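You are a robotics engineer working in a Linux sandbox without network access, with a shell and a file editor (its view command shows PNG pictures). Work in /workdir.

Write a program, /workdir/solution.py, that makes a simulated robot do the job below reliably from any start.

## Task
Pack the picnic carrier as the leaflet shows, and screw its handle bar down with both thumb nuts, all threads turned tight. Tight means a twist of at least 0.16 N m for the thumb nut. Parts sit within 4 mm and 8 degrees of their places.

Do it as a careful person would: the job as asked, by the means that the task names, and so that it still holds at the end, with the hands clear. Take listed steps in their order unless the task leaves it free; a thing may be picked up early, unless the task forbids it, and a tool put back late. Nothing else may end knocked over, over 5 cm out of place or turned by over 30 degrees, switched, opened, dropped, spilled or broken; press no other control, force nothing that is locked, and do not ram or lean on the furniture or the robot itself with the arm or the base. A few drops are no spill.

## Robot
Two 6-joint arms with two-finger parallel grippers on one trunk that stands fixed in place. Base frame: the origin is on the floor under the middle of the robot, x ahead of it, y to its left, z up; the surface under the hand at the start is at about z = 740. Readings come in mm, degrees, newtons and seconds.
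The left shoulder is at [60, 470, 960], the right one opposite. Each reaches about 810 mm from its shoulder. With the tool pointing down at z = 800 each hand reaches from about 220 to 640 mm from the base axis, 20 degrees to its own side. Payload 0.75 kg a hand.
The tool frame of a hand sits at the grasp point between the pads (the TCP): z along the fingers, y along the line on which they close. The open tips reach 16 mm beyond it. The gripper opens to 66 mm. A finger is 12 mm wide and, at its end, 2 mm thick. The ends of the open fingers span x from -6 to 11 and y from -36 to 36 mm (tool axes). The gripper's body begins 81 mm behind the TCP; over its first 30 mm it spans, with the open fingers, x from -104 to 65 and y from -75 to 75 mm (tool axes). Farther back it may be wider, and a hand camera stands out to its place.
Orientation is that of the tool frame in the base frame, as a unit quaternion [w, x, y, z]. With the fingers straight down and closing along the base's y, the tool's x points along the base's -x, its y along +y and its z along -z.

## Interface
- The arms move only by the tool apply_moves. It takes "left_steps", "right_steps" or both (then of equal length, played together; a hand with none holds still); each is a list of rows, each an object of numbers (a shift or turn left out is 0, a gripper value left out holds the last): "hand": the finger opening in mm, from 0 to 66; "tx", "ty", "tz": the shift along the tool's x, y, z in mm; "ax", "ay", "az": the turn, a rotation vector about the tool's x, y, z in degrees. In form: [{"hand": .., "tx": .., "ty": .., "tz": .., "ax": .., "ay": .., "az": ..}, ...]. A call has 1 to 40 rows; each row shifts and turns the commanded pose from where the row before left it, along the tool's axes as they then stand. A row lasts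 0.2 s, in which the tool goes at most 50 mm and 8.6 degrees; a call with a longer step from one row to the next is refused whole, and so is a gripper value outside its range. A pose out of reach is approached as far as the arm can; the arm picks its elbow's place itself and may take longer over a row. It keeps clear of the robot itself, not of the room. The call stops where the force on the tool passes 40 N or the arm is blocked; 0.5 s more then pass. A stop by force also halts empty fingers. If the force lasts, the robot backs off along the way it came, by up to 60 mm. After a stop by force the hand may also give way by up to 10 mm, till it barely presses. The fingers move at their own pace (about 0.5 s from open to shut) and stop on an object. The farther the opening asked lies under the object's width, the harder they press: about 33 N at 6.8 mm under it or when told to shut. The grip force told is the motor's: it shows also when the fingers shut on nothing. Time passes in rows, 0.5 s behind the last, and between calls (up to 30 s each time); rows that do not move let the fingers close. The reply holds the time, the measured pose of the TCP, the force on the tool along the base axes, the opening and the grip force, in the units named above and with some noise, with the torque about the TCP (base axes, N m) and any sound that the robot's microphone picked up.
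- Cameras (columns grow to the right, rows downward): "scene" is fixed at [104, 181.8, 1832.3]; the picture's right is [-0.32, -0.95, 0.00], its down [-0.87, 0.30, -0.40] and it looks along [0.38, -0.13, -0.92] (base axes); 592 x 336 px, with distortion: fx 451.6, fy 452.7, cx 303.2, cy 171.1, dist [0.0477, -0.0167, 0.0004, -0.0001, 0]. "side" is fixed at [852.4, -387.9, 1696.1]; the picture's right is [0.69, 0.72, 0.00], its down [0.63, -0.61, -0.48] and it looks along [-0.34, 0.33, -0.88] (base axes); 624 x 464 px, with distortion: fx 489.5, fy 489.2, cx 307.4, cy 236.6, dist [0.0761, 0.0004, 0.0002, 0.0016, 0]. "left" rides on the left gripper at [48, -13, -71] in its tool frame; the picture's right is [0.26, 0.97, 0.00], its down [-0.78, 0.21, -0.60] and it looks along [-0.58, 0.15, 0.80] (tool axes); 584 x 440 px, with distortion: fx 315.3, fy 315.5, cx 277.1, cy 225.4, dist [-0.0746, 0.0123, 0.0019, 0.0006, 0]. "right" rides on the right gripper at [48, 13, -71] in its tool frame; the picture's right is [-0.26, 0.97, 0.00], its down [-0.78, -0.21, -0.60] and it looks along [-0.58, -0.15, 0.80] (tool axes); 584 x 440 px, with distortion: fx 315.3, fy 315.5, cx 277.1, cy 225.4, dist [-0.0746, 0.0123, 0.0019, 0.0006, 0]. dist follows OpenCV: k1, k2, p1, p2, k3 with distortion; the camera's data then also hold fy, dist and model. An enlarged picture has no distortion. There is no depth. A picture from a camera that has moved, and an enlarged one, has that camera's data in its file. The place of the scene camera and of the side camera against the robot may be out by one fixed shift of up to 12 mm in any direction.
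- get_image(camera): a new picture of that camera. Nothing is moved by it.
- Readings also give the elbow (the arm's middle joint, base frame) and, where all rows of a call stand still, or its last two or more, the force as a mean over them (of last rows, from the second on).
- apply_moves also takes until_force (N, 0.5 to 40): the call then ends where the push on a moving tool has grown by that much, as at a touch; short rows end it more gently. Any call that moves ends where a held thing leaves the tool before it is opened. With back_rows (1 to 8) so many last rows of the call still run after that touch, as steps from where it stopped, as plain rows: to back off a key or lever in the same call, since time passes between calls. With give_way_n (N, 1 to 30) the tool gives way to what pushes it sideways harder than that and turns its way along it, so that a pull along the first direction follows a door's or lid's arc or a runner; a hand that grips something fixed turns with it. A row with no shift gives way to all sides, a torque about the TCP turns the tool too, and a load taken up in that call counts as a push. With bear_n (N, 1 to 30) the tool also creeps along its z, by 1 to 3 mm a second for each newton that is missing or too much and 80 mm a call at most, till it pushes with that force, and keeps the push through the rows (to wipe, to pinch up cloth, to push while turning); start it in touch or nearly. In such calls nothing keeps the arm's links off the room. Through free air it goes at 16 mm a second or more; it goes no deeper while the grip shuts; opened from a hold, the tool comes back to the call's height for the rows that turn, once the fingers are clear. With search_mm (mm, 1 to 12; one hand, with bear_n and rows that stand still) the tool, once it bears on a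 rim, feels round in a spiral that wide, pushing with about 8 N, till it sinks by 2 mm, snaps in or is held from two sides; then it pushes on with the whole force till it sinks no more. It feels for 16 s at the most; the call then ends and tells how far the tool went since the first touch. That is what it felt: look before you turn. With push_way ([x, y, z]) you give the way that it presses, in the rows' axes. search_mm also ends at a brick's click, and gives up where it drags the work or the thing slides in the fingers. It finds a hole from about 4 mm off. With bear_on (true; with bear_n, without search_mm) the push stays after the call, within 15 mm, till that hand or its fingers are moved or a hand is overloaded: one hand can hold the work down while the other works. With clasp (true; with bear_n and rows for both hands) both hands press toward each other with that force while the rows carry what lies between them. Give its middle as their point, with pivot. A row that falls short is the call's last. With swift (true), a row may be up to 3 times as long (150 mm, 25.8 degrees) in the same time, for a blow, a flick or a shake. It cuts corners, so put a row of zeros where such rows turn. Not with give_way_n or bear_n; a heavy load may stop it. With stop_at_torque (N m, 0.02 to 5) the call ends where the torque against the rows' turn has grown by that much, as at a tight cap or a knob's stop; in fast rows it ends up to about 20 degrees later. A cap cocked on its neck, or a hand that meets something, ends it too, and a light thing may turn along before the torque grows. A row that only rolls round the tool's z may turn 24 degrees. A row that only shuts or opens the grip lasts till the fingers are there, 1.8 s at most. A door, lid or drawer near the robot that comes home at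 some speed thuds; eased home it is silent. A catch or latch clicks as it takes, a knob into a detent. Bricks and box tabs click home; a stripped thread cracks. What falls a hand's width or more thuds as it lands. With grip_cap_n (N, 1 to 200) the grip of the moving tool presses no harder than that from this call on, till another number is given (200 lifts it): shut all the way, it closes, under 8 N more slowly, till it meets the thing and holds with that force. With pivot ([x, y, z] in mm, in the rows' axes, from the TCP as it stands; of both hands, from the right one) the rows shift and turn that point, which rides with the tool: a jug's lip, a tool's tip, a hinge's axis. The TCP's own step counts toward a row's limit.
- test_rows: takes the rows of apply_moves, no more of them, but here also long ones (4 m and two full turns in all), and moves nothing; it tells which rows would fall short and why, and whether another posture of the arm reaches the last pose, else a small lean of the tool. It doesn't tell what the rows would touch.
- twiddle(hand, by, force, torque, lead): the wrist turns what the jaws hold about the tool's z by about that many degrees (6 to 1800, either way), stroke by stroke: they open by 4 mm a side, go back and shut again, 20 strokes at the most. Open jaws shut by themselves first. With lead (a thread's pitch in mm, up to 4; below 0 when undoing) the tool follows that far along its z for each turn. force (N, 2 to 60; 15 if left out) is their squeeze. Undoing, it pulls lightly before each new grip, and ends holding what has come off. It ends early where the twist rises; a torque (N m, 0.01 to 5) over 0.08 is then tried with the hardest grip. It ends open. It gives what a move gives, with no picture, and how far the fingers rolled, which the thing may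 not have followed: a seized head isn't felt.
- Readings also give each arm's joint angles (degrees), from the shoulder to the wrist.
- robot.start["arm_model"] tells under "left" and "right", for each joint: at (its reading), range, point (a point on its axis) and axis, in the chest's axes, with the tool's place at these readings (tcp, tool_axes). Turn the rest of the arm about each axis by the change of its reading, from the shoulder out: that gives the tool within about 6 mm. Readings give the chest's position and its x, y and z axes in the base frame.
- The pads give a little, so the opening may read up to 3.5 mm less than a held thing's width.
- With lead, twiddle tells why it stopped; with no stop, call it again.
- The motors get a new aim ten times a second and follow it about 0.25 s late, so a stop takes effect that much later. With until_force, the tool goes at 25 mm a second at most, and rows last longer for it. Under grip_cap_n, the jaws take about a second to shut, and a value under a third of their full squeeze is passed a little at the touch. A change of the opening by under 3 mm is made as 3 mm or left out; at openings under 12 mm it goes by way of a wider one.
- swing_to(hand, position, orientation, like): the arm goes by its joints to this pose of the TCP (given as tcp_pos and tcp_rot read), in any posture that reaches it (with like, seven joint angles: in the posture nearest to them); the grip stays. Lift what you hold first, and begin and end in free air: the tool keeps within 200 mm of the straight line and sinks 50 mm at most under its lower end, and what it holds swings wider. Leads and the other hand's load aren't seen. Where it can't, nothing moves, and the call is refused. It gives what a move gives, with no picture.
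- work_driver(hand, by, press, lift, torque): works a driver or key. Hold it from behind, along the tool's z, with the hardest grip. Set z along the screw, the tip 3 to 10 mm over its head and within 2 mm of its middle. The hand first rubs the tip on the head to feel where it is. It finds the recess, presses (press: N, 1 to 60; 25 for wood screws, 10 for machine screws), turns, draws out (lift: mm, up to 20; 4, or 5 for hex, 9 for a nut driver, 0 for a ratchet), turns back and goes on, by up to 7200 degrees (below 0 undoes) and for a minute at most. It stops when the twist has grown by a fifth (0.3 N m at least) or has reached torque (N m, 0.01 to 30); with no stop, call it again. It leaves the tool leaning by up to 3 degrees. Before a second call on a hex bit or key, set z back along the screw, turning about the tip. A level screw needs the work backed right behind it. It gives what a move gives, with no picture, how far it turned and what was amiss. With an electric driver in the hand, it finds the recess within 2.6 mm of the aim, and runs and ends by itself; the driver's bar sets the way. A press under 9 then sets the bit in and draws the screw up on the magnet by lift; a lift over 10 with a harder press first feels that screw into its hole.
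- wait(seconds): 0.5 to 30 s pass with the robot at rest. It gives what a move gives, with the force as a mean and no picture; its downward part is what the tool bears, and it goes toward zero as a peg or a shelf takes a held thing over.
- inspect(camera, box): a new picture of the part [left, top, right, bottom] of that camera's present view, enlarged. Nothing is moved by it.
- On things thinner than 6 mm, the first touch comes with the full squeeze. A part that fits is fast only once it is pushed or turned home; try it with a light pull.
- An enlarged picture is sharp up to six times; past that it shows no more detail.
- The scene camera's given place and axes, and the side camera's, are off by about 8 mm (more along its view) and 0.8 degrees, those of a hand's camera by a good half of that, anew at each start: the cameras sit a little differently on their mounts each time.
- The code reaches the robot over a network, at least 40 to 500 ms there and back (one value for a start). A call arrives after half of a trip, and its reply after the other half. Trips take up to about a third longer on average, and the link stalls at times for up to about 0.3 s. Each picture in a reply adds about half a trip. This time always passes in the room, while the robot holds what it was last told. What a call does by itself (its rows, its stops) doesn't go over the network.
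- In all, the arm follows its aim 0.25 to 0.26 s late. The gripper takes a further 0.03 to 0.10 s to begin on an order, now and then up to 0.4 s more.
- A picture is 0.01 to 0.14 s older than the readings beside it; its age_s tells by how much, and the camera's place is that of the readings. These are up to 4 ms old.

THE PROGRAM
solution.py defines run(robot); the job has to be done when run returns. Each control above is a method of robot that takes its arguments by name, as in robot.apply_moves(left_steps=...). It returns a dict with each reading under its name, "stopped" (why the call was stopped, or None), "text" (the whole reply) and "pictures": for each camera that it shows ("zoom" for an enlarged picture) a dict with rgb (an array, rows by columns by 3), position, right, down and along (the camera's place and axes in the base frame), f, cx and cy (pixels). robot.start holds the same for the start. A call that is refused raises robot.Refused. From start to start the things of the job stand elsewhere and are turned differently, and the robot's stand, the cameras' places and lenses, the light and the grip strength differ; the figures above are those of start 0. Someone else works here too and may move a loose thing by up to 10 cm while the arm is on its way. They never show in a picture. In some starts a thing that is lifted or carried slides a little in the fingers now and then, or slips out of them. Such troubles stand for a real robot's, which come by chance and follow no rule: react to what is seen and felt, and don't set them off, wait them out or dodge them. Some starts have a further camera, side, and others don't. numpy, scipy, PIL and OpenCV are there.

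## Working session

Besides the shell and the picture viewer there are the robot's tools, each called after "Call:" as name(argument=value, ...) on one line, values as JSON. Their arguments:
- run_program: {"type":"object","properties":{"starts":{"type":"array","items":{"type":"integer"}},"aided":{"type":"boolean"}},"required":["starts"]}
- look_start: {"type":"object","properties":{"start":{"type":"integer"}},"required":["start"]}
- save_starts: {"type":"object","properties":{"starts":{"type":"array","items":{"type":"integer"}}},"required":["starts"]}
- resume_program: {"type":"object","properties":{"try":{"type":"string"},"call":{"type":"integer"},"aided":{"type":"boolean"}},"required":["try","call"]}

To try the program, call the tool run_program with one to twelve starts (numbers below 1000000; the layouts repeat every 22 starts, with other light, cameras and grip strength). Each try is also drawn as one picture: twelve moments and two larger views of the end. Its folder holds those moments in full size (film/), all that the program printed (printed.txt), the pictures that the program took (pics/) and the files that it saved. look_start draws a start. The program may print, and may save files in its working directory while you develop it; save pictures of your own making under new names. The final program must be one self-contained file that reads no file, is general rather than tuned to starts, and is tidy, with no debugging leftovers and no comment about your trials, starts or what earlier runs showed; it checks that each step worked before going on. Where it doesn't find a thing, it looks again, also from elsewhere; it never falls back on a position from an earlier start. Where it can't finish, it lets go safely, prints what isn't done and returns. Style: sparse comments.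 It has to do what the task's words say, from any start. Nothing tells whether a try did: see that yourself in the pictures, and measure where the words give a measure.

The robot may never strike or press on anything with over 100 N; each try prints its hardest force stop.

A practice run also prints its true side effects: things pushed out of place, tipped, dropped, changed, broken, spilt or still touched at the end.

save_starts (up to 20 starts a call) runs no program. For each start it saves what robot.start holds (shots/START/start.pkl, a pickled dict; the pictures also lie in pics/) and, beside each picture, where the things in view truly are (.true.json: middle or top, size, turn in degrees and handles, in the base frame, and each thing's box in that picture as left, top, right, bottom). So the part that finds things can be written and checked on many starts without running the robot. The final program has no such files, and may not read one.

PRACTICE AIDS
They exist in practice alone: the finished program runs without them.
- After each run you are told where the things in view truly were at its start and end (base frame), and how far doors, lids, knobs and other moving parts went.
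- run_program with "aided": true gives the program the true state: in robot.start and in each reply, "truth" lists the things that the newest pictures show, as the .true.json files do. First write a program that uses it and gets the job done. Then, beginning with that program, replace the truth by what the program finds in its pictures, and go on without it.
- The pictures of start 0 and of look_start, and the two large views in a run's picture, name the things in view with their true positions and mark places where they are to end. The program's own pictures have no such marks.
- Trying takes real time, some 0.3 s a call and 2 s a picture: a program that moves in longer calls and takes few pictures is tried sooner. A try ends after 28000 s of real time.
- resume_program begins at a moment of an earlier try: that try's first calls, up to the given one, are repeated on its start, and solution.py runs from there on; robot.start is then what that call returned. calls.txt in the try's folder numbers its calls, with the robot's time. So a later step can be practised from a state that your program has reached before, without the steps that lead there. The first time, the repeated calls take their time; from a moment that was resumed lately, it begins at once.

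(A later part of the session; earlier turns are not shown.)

```bash
cd /workdir && cat src/h_job.py
```

```text
def seated(kind, miss):
    """Whether a part that misses its seat by so much is all the way in. A shallow foot must be in on all sides."""
    if FITS[kind].depth < 10:
        return miss[2] + 50 * np.radians(np.abs(miss[3:5]).max()) < 2.7
    return miss[2] < 4 and norm(miss[3:5]) < 7


class Job(Cell):
    """The leaflet's steps."""

    def prepare(self):
        for arm in self.arms:
            arm.sync()
        self.persist(self.search, [self.frame, self.leaflet])
        self.persist(self.calibrate, 5)
        self.leaflet.lost = True
        self.persist(self.search, [self.leaflet] + self.parts)
        checkpoint(self, 'surveyed') #D

    def place_frame(self):
        """Bring the frame to where the hands reach all of it."""
        station = choose_station(self.arms, self.frame, self.things(self.frame))
        trace('station', self.frame.T[:2, 3], yaw_of(self.frame.T), '->', station[:2, 3], yaw_of(station)) #D
        start = self.frame.T
        for _ in range(12):
            if self.persist(self.work_towards, station):
                break
        if self.frame.T is not start:
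            self.persist(self.calibrate, 3)

    def work_towards(self, station):
        """Clear one part from the frame's way, or move the frame. True when nothing is left to do."""
        left = offset(station, self.frame.T)
        arrived = norm(left[:2]) < 8 and abs(left[5]) < 4
        path = slide_path(self.frame.T, self.frame.T if arrived else station, 25)
        swept = np.vstack([put(T, self.frame.footprint) for T in path])
        choices = [(self.clearing(part, path, swept), part) for part in self.parts]
        transfer, part = min((c for c in choices if c[0] and c[0].arm), key=lambda c: c[0].cost, default=(None, None))
        if transfer:
            trace('clear', part.name, transfer.cost, part.T[:2, 3], '->', transfer.T[:2, 3]) #D
            self.shift(part, transfer)
        elif not arrived:
            self.carry_frame(path)
        return arrived and not transfer

    def clearing(self, part, path, swept):
        """The transfer that takes the part away if it is in the frame's way or would be hemmed in by the carrier."""
        now, carrier = self.points(part), put(path[-1], carrier_before(part.name))
        source = Reach(self.arms, part.kind, part.T, now)
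        if not in_the_way(path, part):
            later = Reach(self.arms, part.kind, part.T, np.vstack([self.points(part, self.frame), carrier]))
            if later.taking_costs().min() <= source.taking_costs().min() + REGRIP + 2:
                return None
        seats = [path[-1] @ pose(seat + Z * FITS[part.kind].early) for seat in dict(STEPS)[part.name]]
        spots, stop_cost = free_spots(part, now, swept)
        between = Reach(self.arms, part.kind, spots, np.vstack([now, carrier]))
        return relay(source, Reach(self.arms, part.kind, seats, carrier, True), between, stop_cost, (1, 2, 3))

    def carry_frame(self, path):
        """Pinch the frame and take it, just off the table, as far along the path as one grip allows."""
        frame = self.frame
        cost = np.maximum.accumulate(strains(self.arms, 'frame', path)[..., 0]) + of_grips('frame', 'cost')[:, 0]
        cost += np.linspace(25, 0, len(path))[:, None, None]
        cost[:4] = np.inf
        posts = put(inv(frame.T), frame.crown[frame.crown[:, 2] > TABLE + 40])
        for k in np.argsort(cost, None):
            end, a, row = np.unravel_index(k, cost.shape)
            arm, grip = self.arms[a], grips_on('frame')[row, 0]
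            if cost.flat[k] == np.inf:
                raise Trouble('no hand can move the frame')
            others = posts[norm(posts[:, :2] - put(grip.G, grip.pad)[:2], axis=1) > 30]
            if all(tightness(T @ grip.G, grip.opening, np.vstack([self.points(frame), put(T, others)])) < 1 for T in path[:end + 1]):
                break
        trace('carry', arm.side, row, end, cost.flat[k]) #D
        self.take(arm, frame, grip)
        start, hover = frame.T, 0
        while put(grip.G, grip.pad)[2] < 100 and frame.T[2, 3] < start[2, 3] + 2.5 and hover < 25:
            hover += 5
            arm.follow([arm.joints(shifted(start, hover * Z) @ inv(frame.held))], learn=False)
        trace('  lifted', hover, offset(frame.T, start)) #D
        way = np.array([shifted(T, hover * Z) @ inv(frame.held) for T in slide_path(start, path[end], 40)])
        arm.follow(timed(arm, arm.joints(way), 50.0), learn=False)
        lag = offset(path[end], frame.T) * [1, 1, 0, 0, 0, 1]
        lead = nudged(path[end], lag.clip(-15, 15)) @ inv(frame.held)
        arm.follow(arm.line(shifted(lead, hover * Z), 30, way[-1]), learn=False)
        trace('  carried', lag, offset(frame.T, path[end]), arm.gap) #D
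        arm.move(standing(frame.T) @ inv(frame.held), 15, learn=False)
        self.let_go(arm)
        frame.T = standing(frame.T)
        self.spot(arm.look(), frame)

    def seat_for(self, kind, seat):
        """The seat's pose in the frame's axes, as near to its place as the tier or flask under it allows."""
        under = [part for part in self.packed() if part.kind in ('tier', 'flask') and norm(part.seat[:2, 3] - seat[:2]) < 10]
        if not under:
            return pose(seat)
        below = max(under, key=lambda part: part.seat[2, 3])
        top, play = put(below.seat, Z * below.height)[:2], 0.3 if kind == 'divider' else 0.7
        yaw = wrap(yaw_of(below.seat), 90) if below.kind == 'tier' else 0
        return level((*np.clip(seat[:2], top - play, top + play), seat[2]), yaw - np.clip(yaw, -0.4, 0.4))

    def fetch(self, name, seats):
        """Take one of the loose parts of this name so that it can go on one of the seats."""
        kind = name.split()[-1]
        ends = np.array([self.frame.T @ shifted(self.seat_for(kind, seat), FITS[kind].early * Z) for seat in seats])
        for _ in range(5):
            choices = []
            for part in (part for part in self.parts if part.name == name and part.seat is None):
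                points = self.points(part)
                source, target = Reach(self.arms, kind, part.T, points), Reach(self.arms, kind, ends, points, True)
                transfer = relay(source, target)
                if transfer.cost > source.taking_costs().min() + target.cost.min() + REGRIP:
                    spots, stop_cost = free_spots(part, points, self.frame.crown)
                    transfer = relay(source, target, Reach(self.arms, kind, spots, points), stop_cost, (0, 1, 2, 3))
                choices.append((transfer, part))
            transfer, part = min(choices, key=lambda choice: choice[0].cost)
            trace('fetch', name, transfer.cost, transfer.stops, transfer.arm and transfer.T[:2, 3]) #D
            if not transfer.arm and not part.not_at:
                part.lost, part.not_at = True, [part.T[:3, 3] + 20 * Z]
                raise Again(f'no grip takes the {name} where it seems to be')
            if not transfer.arm:
                self.make_room(part)
            elif transfer.stops:
                self.shift(part, transfer)
            else:
                self.take(transfer.arm, part, transfer.take)
                return transfer.arm, seats[norm(ends - transfer.T, axis=(1, 2)).argmin()], transfer.leave
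        raise Again(f'no grip takes the {name} to its place')

    def make_room(self, wanted):
        """Move the nearest loose part that may be hemming the wanted one in."""
        near = [part for part in self.parts if part.seat is None and part is not wanted
                and norm(part.T[:2, 3] - wanted.T[:2, 3]) < part.radius + part.height + wanted.radius + 30]
        for part in sorted(near, key=lambda part: norm(part.T[:2, 3] - wanted.T[:2, 3]) - part.radius - part.height):
            points = self.points(part)
            spots, stop_cost = free_spots(part, points, self.frame.crown)
            spots = spots[(stop_cost < REGRIP + 1) & (norm(spots[:, :2, 3] - wanted.T[:2, 3], axis=1) > 200)]
            transfer = relay(Reach(self.arms, part.kind, part.T, points), Reach(self.arms, part.kind, spots, points))
            if transfer.arm:
                return self.shift(part, transfer)
        raise Trouble(f'no grip takes the {wanted.name} to its place')

    def observe(self, arm, S):
        """Measure the load and the carrier, and make sure that this hold still takes the load to the seat S."""
        self.see_carrier(arm, self.see_load(arm))
        part = arm.load
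        askew, tool = tilt_of(inv(part.grip.G @ part.held)), self.frame.T @ shifted(S, FITS[part.kind].early * Z) @ inv(part.held)
        if askew > (7 if part.kind == 'nut' else 12) or rise_of_hand(tool, arm.gap, self.points(part), -1) or strain(arm, tool) == np.inf:
            trace('  askew', askew, rise_of_hand(tool, arm.gap, self.points(part), -1), strain(arm, tool)) #D
            raise Again(f'the {part.name} has slid too far in the fingers')

    def pack(self, name, seats):
        """Put one part of this name on one of the seats. Returns that seat."""
        arm, seat, grip = self.fetch(name, seats)
        part, S = arm.load, self.seat_for(arm.load.kind, seat)
        S = S @ level((0, 0, 0), yaw_of(grip.G @ inv(part.grip.G)))
        if part.kind == 'nut':
            self.start_nut(arm, S)
        else:
            self.insert(arm, S)
        self.let_go(arm)
        self.confirm(arm, part, S)
        return seat

    def insert(self, arm, S):
        """Lower the load onto the seat S, wiggling as it enters."""
        part, (depth, early, sway, twist) = arm.load, FITS[arm.load.kind]

        def goal(up, aside=(0, 0), yaw=0.0):
            return self.frame.T @ S @ level((*aside, up), yaw) @ inv(part.held)

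        self.travel(arm, goal(depth + 15))
        self.observe(arm, S)
        for attempt, aside in enumerate([(0, 0), (0, 0), (1.5, 0), (-1.5, 0), (0, 1.5), (0, -1.5), (3, 0), (-3, 0)]):
            arm.move(goal(depth + 5), 40)
            self.observe(arm, S)
            if part.kind == 'bar':
                self.watch_bar(arm)
            arm.move(goal(depth + 2.5, aside), 20)
            arm.settle(goal(depth + 2.5, aside), 0.6, part.held[:3, 3])
            trace('  aligned', offset(arm.T @ part.held, goal(0) @ part.held)) #D
            bottom = early or (0.5 if part.kind == 'cup' else -3)
            low = max(depth - (12 if part.kind == 'bar' else 6), bottom)
            phases = np.linspace(0, 1, 25)
            size = (1 + 0.5 * bool(attempt)) * np.minimum(1, 6 * np.minimum(phases, 1 - phases))
            wiggle = [goal(depth + 2 + s * (low - depth - 2), aside + k * sway * np.array([np.cos(6 * np.pi * s), np.sin(6 * np.pi * s)]),
                           k * twist * np.sin(5 * np.pi * s)) for s, k in zip(phases, size)]
            arm.follow(arm.joints(np.array(wiggle)), learn=False)
            trace('  wiggled', low, offset(arm.T @ part.held, goal(0) @ part.held)) #D
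            if low > bottom and (inv(self.frame.T @ S) @ part.T)[2, 3] < low + 4:
                arm.move(goal(bottom), 20, learn=False)
            self.observe(arm, S)
            miss = offset(inv(self.frame.T) @ part.T, S)
            trace('  bottom', miss) #D
            if seated(part.kind, miss - np.r_[early * Z, 0, 0, 0]):
                arm.move(goal(miss[2] + 0.8), 15, learn=False)
                arm.settle(goal(miss[2] + 0.8), 0.7, part.held[:3, 3], 3 * (part.kind in ('tier', 'lid', 'cup')))
                trace('  centred', offset(inv(self.frame.T) @ part.T, S)) #D
                return
            arm.move(shifted(arm.T, Z * (depth + 5 - miss[2])), 20, learn=False)
        raise Again(f'the {part.name} does not go in')

    def watch_bar(self, arm):
        """The hand's camera can't see the bar's ends, so a fixed camera tells how they stand to the studs."""
        bar, corners = arm.load, np.r_[np.eye(3), -np.eye(3)] * [70, 60, 20]
        for camera in sorted(self.cameras):
            boxes = [self.cameras[camera].box_round(put(self.frame.T, corners + [x, 0, 180])) for x in (POST - 20, 20 - POST)]
            views = [self.fixed_view(camera, box) for box in boxes]
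            bar.T = arm.T @ bar.held
            if self.register(camera, views, np.array([3, 3, 3, 0.4, 0.4, 0.4])):
                fit = Fit([(self.furnish(view, bar), bar.shape) for view in views], bar.T, np.array([3, 3, 1, 1, 1, 1]), None, WIDE)
                trace('  bar', camera, fit.score, fit.count, offset(inv(self.frame.T) @ fit.T, inv(self.frame.T) @ bar.T), fit.spread, show='bar', view=self.furnish(views[0], bar), items=[(bar.shape, fit.T)]) #D
                if fit.score > 0.3 and fit.spread[:2].max() < 0.8:
                    bar.T, bar.held = fit.T, inv(arm.T) @ fit.T
                    return

    def confirm(self, arm, part, S):
        """Look whether the part that was let go sits on the seat S."""
        view = arm.look()
        part.T = self.frame.T @ S @ level((0, 0, 8 * (part.kind == 'nut')), yaw_of(inv(self.frame.T @ S) @ part.T))
        self.see_carrier(arm, view)
        finder = Finder(self.furnish(view, part))
        fit = finder.rate(part, Fit([(finder.view, part.shape)], part.T, np.array([3, 3, 4, 2, 2, 3]), None, WIDE), True)
        miss = offset(inv(self.frame.T) @ fit.T, S)
        trace('RESULT', part.name, fit.merit, fit.score, miss, show='result', view=finder.view, items=[(part.shape, fit.T)]) #D
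        part.T = fit.T
        if fit.merit < 0.12:
            part.lost = True
            raise Again(f'the {part.name} did not stay')
        if part.kind != 'nut' and (norm(miss[:2]) > 3.2 or not seated(part.kind, miss)):
            raise Again(f'the {part.name} does not sit right')
        part.seat = inv(self.frame.T) @ fit.T

    def over_stud(self, arm, S, up, roll, held):
        """The tool pose that has a nut, sitting at held in the fingers, up over the seat S with the wrist at this roll."""
        T = level(put(self.frame.T @ S, up * Z))
        return T @ level((0, 0, 0), arm.joints(T @ inv(held))[5] - roll) @ inv(held)

    def start_nut(self, arm, S):
        """Set the held nut on its stud and turn it until the thread has it."""
        nut, depth = arm.load, FITS['nut'].depth

        def goal(up, roll=-130, aside=(0, 0)):
            return self.over_stud(arm, S @ pose((*aside, 0)), depth + up, roll, nut.held)

        self.travel(arm, goal(40))
        self.observe(arm, S)
        for aside in [(0, 0), (0, 0), (1.5, 0), (-1.5, 0), (0, 1.5), (0, -1.5)]:
            self.travel(arm, goal(25), margin=3.0)
            self.observe(arm, S)
            arm.move(goal(2, aside=aside), 30)
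            arm.settle(goal(2, aside=aside), 0.5, nut.held[:3, 3])
            trace('  aligned', offset(inv(self.frame.T) @ arm.T @ nut.held, S)[:3]) #D
            turning = [goal(max(2 - k * 0.7, -5.5), -130 + 7.5 * k, aside) for k in range(38)]
            arm.follow(arm.joints(np.array(turning)), learn=False)
            self.observe(arm, S)
            miss = offset(inv(self.frame.T) @ nut.T, S)
            trace('  turned', miss[:3], arm.twist) #D
            if miss[2] < depth - 1.8 and norm(miss[:2]) < 3:
                arm.move(arm.T, 15, learn=False)
                return
            arm.move(shifted(arm.T, 12 * Z), 20, learn=False)
        raise Again('the nut does not start on its stud')

    def tighten(self, nut):
        """Run a started nut down, stroke by stroke, and turn it tight."""
        S = pose((np.sign(nut.seat[0, 3]) * POST, 0, POST_TOP + 10.5))
        centred, deep = (inv(Grip((0, 0, 9.5), 90, 0, 27, pad=(x, 0, 10)).G) for x in (0.5, 2.5))
        arm = min(self.arms, key=lambda arm: strain(arm, self.over_stud(arm, S, 5, 0, centred)))
        idle, up, home = [], nut.seat[2, 3] - S[2, 3], False
        self.travel(arm, self.over_stud(arm, S, up + 25, -140, centred), 38, margin=3.0)
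        for _ in range(20):
            self.see_carrier(arm, arm.look())
            tool = self.over_stud(arm, S, up, -60 if home else -145, deep if home else centred)
            arm.move(tool, 40)
            arm.settle(tool, 0.7, (0, 0, 10), 3)
            arm.fingers(0, grip_cap_n=200)
            trace('  grip', offset(arm.T, tool)[:3], arm.gap, 'up', up) #D
            if not 23 < arm.gap < 29:
                raise Again('the fingers miss the nut')
            # A hand that lags behind the sinking nut would lift the carrier and shake the tiers about.
            arm.follow([arm.joints(shifted(arm.T, -2 * Z))], learn=False)
            if home and self.twist_home(arm, np.median(idle) if idle else 0.15):
                self.let_go(arm)
                arm.sync()
                return
            before = arm.q[5]
            if not home and arm.roll(290, 15.0, stop_at_torque=0.08):
                idle.append(arm.twist)
                up = max(up - 290 / 360, 0)
                trace('  stroke', arm.twist, arm.gap, arm.q[5]) #D
                arm.fingers(38)
                arm.roll(-290)
            else:
                trace('  met', arm.twist, arm.gap, arm.q[5] - before) #D
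                up, home = max(up - (arm.q[5] - before) / 360, 0), not home
                arm.play([arm.aim, shifted(arm.aim, 10 * Z), shifted(arm.aim, 30 * Z)], 38)
                arm.sync()
                self.travel(arm, self.over_stud(arm, S, up + 25, -60 if home else -145, centred), margin=3.0)
            nut.seat = shifted(S, up * Z)
        raise Trouble('a nut does not come tight')

    def twist_home(self, arm, idle):
        """Turn on by small steps. True once the twist, less the wrist's own friction, is well over what is asked."""
        twists, gap = [0.0], arm.gap
        for _ in range(30):
            arm.roll(3.0 if twists[-1] < 0.08 else 1.0)
            twists.append(arm.twist - idle)
            if min(twists[-2:]) > 0.25 or arm.gap < gap - 2:
                break
        trace('  twists', idle, np.array(twists), gap, arm.gap) #D
        arm.roll(-2.0)
        return np.sort(twists)[-2] > 0.22

    def run(self):
        self.todo = [name for name, seats in STEPS for _ in seats] if not RESUMED else self.todo
        if self.frame.lost:
            self.prepare()
        if len(self.calibration.places) < 2 and not self.packed():
            self.place_frame()
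        for name, seats in STEPS:
            seats = [s for s in seats if not any(p.name == name and norm(p.seat[:2, 3] - s[:2]) < 10 for p in self.packed())]
            while seats:
                checkpoint(self, name) #D
                seats.remove(self.persist(self.pack, name, seats))
                if name == 'nut':
                    checkpoint(self, 'tighten') #D
                    nut = next(p for p in self.packed() if p.kind == 'nut' and not hasattr(p, 'tight'))
                    self.persist(self.tighten, nut)
                    nut.tight = True
                self.todo.remove(name)
        self.park_both()
```

```bash
cd /workdir && cat src/d_arm.py src/e_calib.py; sed -n 14,24p src/f_plan.py
```

```text
def spin(axis, a):
    """Rotation matrices about a coordinate axis for an array of angles."""
    c, s = np.cos(np.radians(a)), np.sin(np.radians(a))
    R = np.zeros(np.shape(a) + (3, 3))
    i, j = (axis + 1) % 3, (axis + 2) % 3
    R[..., axis, axis], R[..., i, i], R[..., j, j], R[..., j, i], R[..., i, j] = 1, c, c, s, -s
    return R


class Chain:
    """Kinematics of one arm: bearing, shoulder, elbow, forearm roll, wrist pitch, tool roll."""
    LOW = np.array([-170, -88, 22, -100, 4, -160.0])
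    HIGH = np.array([170, 78, 160, 100, 123, 160.0])

    def __init__(self, model, chest):
        p = np.array(model['point'], float)
        self.shoulder = p[1] + np.round(chest)
        self.upper, self.fore, self.hand = norm(p[3] - p[1]), norm(p[5] - p[3]), norm(model['tcp'] - p[5])

    def reaches(self, q):
        return ((q >= self.LOW) & (q <= self.HIGH)).all(-1)

    def links(self, q):
        """The poses of the forearm, at the elbow, and of the tool."""
        base = spin(2, q[..., 0])
        F, T = np.zeros((2,) + q.shape[:-1] + (4, 4)) + np.eye(4)
        F[..., :3, :3] = base @ spin(1, q[..., 1] + q[..., 2])
        F[..., :3, 3] = self.shoulder + self.upper * (base @ spin(1, q[..., 1]))[..., 2]
        T[..., :3, :3] = F[..., :3, :3] @ spin(2, q[..., 3]) @ spin(1, q[..., 4]) @ spin(2, q[..., 5])
        T[..., :3, 3] = F[..., :3, 3] + self.fore * F[..., :3, 2] + self.hand * T[..., :3, 2]
        return F, T

    def fk(self, q):
        return self.links(q)[1]

    def ik(self, T):
        d = T[..., :3, 3] - self.hand * T[..., :3, 2] - self.shoulder
        a, b, c = self.upper, self.fore, norm(d, axis=-1)
        bearing = np.degrees(np.arctan2(d[..., 1], d[..., 0]))
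        bend = np.arccos(np.clip((c * c - a * a - b * b) / (2 * a * b), -1, 0.96))
        lean = np.degrees(np.arccos(d[..., 2] / c) - np.arctan2(b * np.sin(bend), a + b * np.cos(bend)))
        bend = np.degrees(bend)
        R = np.swapaxes(spin(2, bearing) @ spin(1, lean + bend), -1, -2) @ T[..., :3, :3]
        wrist = np.degrees([np.arctan2(R[..., 1, 2], R[..., 0, 2]), np.arccos(np.clip(R[..., 2, 2], -1, 1)),
                            np.arctan2(R[..., 2, 1], -R[..., 2, 0])])
        return np.stack([bearing, lean, bend, *wrist], -1)

    def sag(self, q):
        F, T = self.links(q)
        e, w, t = (np.hypot(*(p - self.shoulder)[:2]) for p in (F[:3, 3], put(F, Z * self.fore), T[:3, 3]))
        e *= np.sign(q[1])
        return np.array([0, 1.42e-3 * 0.85 * (e + w + 0.47 * t), 1.67e-3 * (0.85 * w + 0.4 * t - 1.25 * e), 0, 0, 0])


class Trouble(Exception):
    """The job can't go on."""


    """The step in hand has to be planned anew."""


def between(A, B, s):
    return nudged(A, s * offset(B, A))


class Arm(Chain):
    """One arm. Poses are true ones: the joints' zero errors, sag and slack are made up for here."""
    SLACK = np.array([0.28, 0.68, 0.35, 0.05, 0.05, 0.35])

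    def __init__(self, robot, side):
        start = robot.start
        super().__init__(start['arm_model'][side], start['chest position'])
        self.robot, self.side, self.both = robot, side, [self]
        self.base, self.zero, self.bias, self.lean = np.eye(4), np.zeros(6), np.zeros(6), np.zeros(6)
        self.note(start)
        self.told_eye = inv(self.read) @ View(start['pictures'][side]).told
        self.eye, self.levers = self.told_eye, np.zeros((0, 7))
        self.aim, self.load, self.parked = None, None, False

    def note(self, reply):
        w, x, y, z = reply[self.side + '_tcp_rot']
        self.read = pose(reply[self.side + '_tcp_pos'], Rotation.from_quat([x, y, z, w]).as_matrix())
        self.gap, self.twist = reply[self.side + '_finger_gap'], -self.read[:3, 2] @ reply[self.side + '_wrist_torque']
        self.angles = reply[self.side + '_joint angles']

    def call(self, control, **arguments):
        reply = control(**arguments)
        for arm in self.both:
            arm.note(reply)
        if self.load:
            self.load.T = self.T @ self.load.held
        if reply['stopped']: trace('STOP', self.side, reply['stopped'][:110]) #D
        return reply

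    def tool(self, q):
        return self.base @ self.fk(q + self.zero)

    def joints(self, T):
        return self.ik(inv(self.base) @ T) - self.zero

    @property
    def q(self):
        return self.ik(self.read)

    @property
    def T(self):
        return self.tool(self.q)

    def look(self):
        """The camera's told place is the newest reading, once its lever and its fixed shift against the TCP's are taken off."""
        view = photograph(self.robot, self.side)
        place, R = view.told[:3, 3], view.told[:3, :3] @ self.told_eye[:3, :3].T
        self.levers = np.vstack([self.levers, np.c_[R, np.eye(3), place - self.read[:3, 3]]])
        apart = self.levers[-3:, :6] @ np.linalg.lstsq(self.levers[:, :6], self.levers[:, 6], rcond=None)[0]
        self.read = pose(place - apart, R)
        view.joints, view.gap = self.q, self.gap
        return self.hang(view)

    def hang(self, view):
        """Give a view of this hand's camera its pose, by the present calibration."""
        view.tool = self.tool(view.joints)
        view.T, view.bodies = view.tool @ self.eye, [(finger_shape(view.gap), view.tool, 1.0)]
        return view

    def command(self, q):
        return self.fk(q - self.sag(q) + self.bias + self.lean * self.SLACK)

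    def sync(self):
        """Set the robot's own aim, which no reading tells, to where the arm stands. Only in free air."""
        self.lean = np.zeros(6)
        for _ in range(5):
            self.aim = self.command(np.clip(self.q, self.LOW, self.HIGH))
            x, y, z, w = Rotation.from_matrix(self.aim[:3, :3]).as_quat().tolist()
            try:
                return self.call(self.robot.swing_to, hand=self.side, position=self.aim[:3, 3].tolist(),
                                 orientation=[w, x, y, z], like=list(self.angles))
            except self.robot.Refused:
                row = dict(zip(('tx', 'ty', 'tz'), (20 * self.read[2, :3]).tolist()))
                self.call(self.robot.apply_moves, **{self.side + '_steps': [row]})
        raise Trouble(f'the {self.side} arm is stuck')

    def send(self, rows, gap=None, **options):
        """Run the rows. False if a torque limit stopped them; any other stop, or a lost load, is a mishap."""
        if gap is not None:
            rows[0]['hand'] = float(gap)
        self.parked = False
        for k in range(0, len(rows), 40):
            reply, load = self.call(self.robot.apply_moves, **{self.side + '_steps': rows[k:k + 40]}, **options), self.load
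            if reply['stopped']:
                self.lean = np.zeros(6)
                self.aim = self.command(self.q)
            if load and self.gap < 0.45 * load.grip.width:
                self.load, load.lost = None, True
                raise Again(f'the {load.name} slipped from the hand')
            if reply['stopped'] and 'stop_at_torque' in options:
                return False
            if reply['stopped'] or 'out of reach' in reply['text']:
                if not reply['stopped']: trace('REACH', reply['text'][reply['text'].index('out of reach'):][:150], self.q) #D
                raise Again(f'the {self.side} arm did not get where it was sent')
        return True

    def play(self, aims, gap=None, **options):
        rows = []
        for aim in aims:
            step = offset(aim, self.aim)
            parts, start = int(max(norm(step[:3]) / 48, norm(step[3:]) / 8.3)) + 1, self.aim
            for k in range(1, parts + 1):
                D, self.aim = inv(self.aim) @ between(start, aim, k / parts), between(start, aim, k / parts)
                rows.append(dict(zip(('tx', 'ty', 'tz', 'ax', 'ay', 'az'), np.r_[D[:3, 3], turn_of(D[:3, :3])].tolist())))
        return self.send(rows, gap, **options)

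    def roll(self, angle, step=23.0, **options):
        count = int(np.ceil(abs(angle) / step)) or 1
        self.aim, self.lean[5] = self.aim @ pose(R=turn(Z * angle)), np.sign(angle)
        return self.send([{'az': float(angle) / count} for _ in range(count)], **options)

    def follow(self, path, gap=None, learn=True, **options):
        """Run through joint positions, one a row."""
        aims, last = [], self.q
        path = np.clip(path, self.LOW - 3, self.HIGH + 3)
        for q in path:
            moving = np.abs(q - last) > 0.04
            self.lean, last = np.where(moving, np.sign(q - last), self.lean), np.where(moving, q, last)
            aims.append(self.command(q))
        self.play(aims, gap, **options)
        if learn:
            self.bias = np.clip(self.bias + 0.5 * np.clip(path[-1] - self.q, -0.7, 0.7), -0.8, 0.8)

    def line(self, T, speed=100.0, start=None):
        """Joint positions along a straight line, with gentle ends."""
        start = self.T if start is None else start
        step = offset(T, start)
        n = int(np.ceil(7.5 * max(norm(step[:3]), 3 * norm(step[3:]), 0.01) / speed))
        s = np.arange(1, n + 1) / n
        return self.joints(np.array([nudged(start, step * k * k * (3 - 2 * k)) for k in s]))

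    def move(self, T, speed=100.0, **options):
        self.follow(self.line(T, speed), **options)

    def settle(self, T, within=0.6, point=(0, 0, 0), tries=7):
        """Correct until a point of the tool is where the pose T would have it, asking less with each try."""
        for k in range(tries):
            miss, ease = put(T, point) - put(self.T, point), 1 + 0.2 * k
            if norm(miss * [1, 1, 0.5]) < within * ease and norm(offset(T, self.T)[3:]) < 0.6 * ease:
                break
            self.follow([self.joints(T)])

    def fingers(self, gap, **options):
        self.play([self.aim] * 2, gap, **options)


MOUNT_DOUBT = np.array([4, 4, 4, 0.45, 0.45, 0.45])
ARM_DOUBT = np.array([1.5, 1.5, 1.5, 3, 3, 3, 2, 2, 1, 0.3, 0.3, 0.1])


def looking(arm, eyes, target, spot=(0, -0.3, 1)):
    """Tool poses whose camera stands at one of the eyes and has the target at spot, a direction in the picture's axes."""
    rolls = spin(2, np.arange(0, 360, 20.0)) @ spin(1, 180.0)
    eyes, R = np.repeat(eyes, len(rolls), 0), np.tile(rolls, (len(eyes), 1, 1))
    have, want = R @ unit(arm.eye[:3, :3] @ spot), unit(target - eyes)
    T = np.tile(np.eye(4), (len(R), 1, 1))
    T[:, :3, :3] = turn(unit(np.cross(have, want)) * np.degrees(np.arccos((have * want).sum(1, keepdims=True).clip(-1, 1)))) @ R
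    T[:, :3, 3] = eyes - T[:, :3, :3] @ arm.eye[:3, 3]
    return T


def vantages(arm, target):
    """Joint positions, high over everything, from which the hand's camera has the target in view."""
    eyes = np.array([(x, target[1] + y, z) for x in range(250, 560, 75) for y in range(-300, 301, 75) for z in (1070, 1130)])
    T = looking(arm, eyes[norm(eyes - target, axis=1) < 430], target)
    q = arm.joints(T)
    return q[arm.reaches(q) & (q[:, 2] > 30) & (np.abs(q[:, 3]) < 45) & (np.abs(q[:, 5]) < 145) & (T[:, 2, 2] < -0.8)
             & (T[:, 2, 3] > 985) & (T[:, 0, 3] < 560)]


def telling_views(arm, F, count):
    """The vantages over the frame at F that tell most about the arm's errors."""
    postures, gains = vantages(arm, put(F, 30 * Z)), []
    for q in postures:
        T, steps = arm.fk(q), 1e-3 * np.eye(6)
        M = inv(T) @ F
        mounts = np.array([T @ nudged(np.eye(4), step) @ M for step in steps])
        J = np.c_[1e3 * offset(arm.fk(q + steps) @ M, F).T, 1e3 * offset(mounts, F).T, np.eye(6)[:, [0, 1, 5]]]
        gains.append(J.T @ np.diag(1 / np.square([0.6, 0.6, 0.8, 0.15, 0.15, 0.15])) @ J)
    known, chosen = np.diag(1 / np.r_[ARM_DOUBT[:6], [0.6] * 3, [0.4] * 3, 50, 50, 20] ** 2), []
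    for _ in range(min(count, len(postures))):
        k = np.linalg.slogdet(known + np.array(gains))[1].argmax()
        known += gains[k]
        chosen.append(postures[k])
    return sorted(chosen, key=lambda q: q[5])


def find_mount(arm, views):
    """Where the camera sits on the hand, from the fingers' outlines. Returns the fit."""
    sights = []
    for view in views:
        alone = copy.copy(view)
        alone.T, alone.bodies = arm.told_eye, []
        sights.append((alone, Tips(view.gap)))
    right, down, along = arm.told_eye[:3, :3].T
    starts = [start for view, shape in sights[:3] for depth in (-6, 0, 6)
              for start in slide(view, shape, pose(along * depth), 13, np.array([right, down]))]
    fits = [Fit(sights, start, MOUNT_DOUBT, np.eye(4), (16, 12, 8, 5, 3, 2, 2))
            for _, start in sorted(starts, key=lambda s: -s[0])[:3]]
    return max(fits, key=lambda fit: fit.score)


class Calibration:
    """Joint zeros and camera mounts that make all sightings of things on the table agree."""

    def __init__(self, arms):
        self.arms, self.sights, self.places = arms, [], {}
        self.mounts = {arm: (np.eye(4), np.diag(1 / MOUNT_DOUBT ** 2)) for arm in arms}
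        self.x = np.zeros((len(arms), 18))

    def set_mount(self, arm, fit):
        floor = np.diag(np.square([0.2, 0.2, 0.2, 0.05, 0.05, 0.05]))
        self.mounts[arm] = fit.T, np.linalg.inv(np.linalg.inv(fit.information + np.diag(1 / MOUNT_DOUBT ** 2)) + floor)
        self.apply()

    def add(self, arm, view, fit, key):
        floor = np.diag(np.square([0.5, 0.5, 0.5, 0.12, 0.12, 0.12]))
        weight = np.linalg.inv(np.linalg.inv(fit.information + 1e-3 * np.eye(6)) + floor)
        self.sights.append((arm, view.joints, inv(view.T) @ fit.T, weight, key))
        self.places.setdefault(key, level((*fit.T[:2, 3], TABLE), yaw_of(fit.T)))

    def errors(self, arm, x):
        """Joint zeros, the arm's foot and the camera's mount."""
        return (x[:6].copy(), nudged(pose(arm.shoulder), x[6:12]) @ pose(-arm.shoulder),
                inv(nudged(self.mounts[arm][0], x[12:])) @ arm.told_eye)

    def apply(self):
        for arm, x in zip(self.arms, self.x):
            arm.zero, arm.base, arm.eye = self.errors(arm, x)

    def solve(self):
        keys, n = list(self.places), self.x.size
        for _ in range(3):
            H, g = np.eye(n + 3 * len(keys)) * 1e-6, np.zeros(n + 3 * len(keys))
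            for i, (arm, x) in enumerate(zip(self.arms, self.x)):
                own = slice(18 * i, 18 * i + 18)
                H[own, own] = block_diag(np.diag(1 / ARM_DOUBT ** 2), self.mounts[arm][1])
                g[own] = -H[own, own] @ x
                zeros, bases, eyes = map(np.array, zip(*(self.errors(arm, x + d) for d in 1e-3 * np.eye(19, 18, -1))))
                for _, q, seen, weight, key in (s for s in self.sights if s[0] is arm):
                    miss = offset(bases @ arm.fk(q + zeros) @ eyes @ seen, self.places[key])
                    J = np.c_[(miss[1:] - miss[0]).T * 1e3, -np.eye(6)[:, [0, 1, 5]]]
                    weight = weight / (1 + miss[0] @ weight @ miss[0] / 25)
                    at = np.r_[np.arange(18) + 18 * i, np.arange(3) + n + 3 * keys.index(key)]
                    H[np.ix_(at, at)] += J.T @ weight @ J
                    g[at] -= J.T @ weight @ miss[0]
            step = np.linalg.solve(H, g)
            self.x += step[:n].reshape(self.x.shape)
            for key, (dx, dy, da) in zip(keys, step[n:].reshape(-1, 3)):
                self.places[key] = nudged(self.places[key], np.array([dx, dy, 0, 0, 0, da]))
        self.apply()
class Thing:
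    """T is its pose on the table, held its pose in the hand, seat its pose in the carrier."""

    def __init__(self, name, T=None):
        self.name, self.kind, self.T = name, name.split()[-1], T
        self.shape, self.held, self.grip, self.seat, self.crown_of = SHAPES[self.kind], None, None, None, None
        self.hull, self.lost, self.not_at = Block(self.shape.corners), T is None, []
        self.marks = {colour: np.array(P, float) for colour, P in MARKS[name].items()}
        self.radius, self.height = norm(self.shape.corners[:, :2], axis=1).max(), self.shape.corners[:, 2].max()
        rim = self.shape.corners[ConvexHull(self.shape.corners[:, :2]).vertices] * [1, 1, 0]
        self.footprint = np.vstack([np.linspace(a, b, int(norm(b - a) / 20) + 1, False) for a, b in zip(rim, np.roll(rim, 1, 0))])
```

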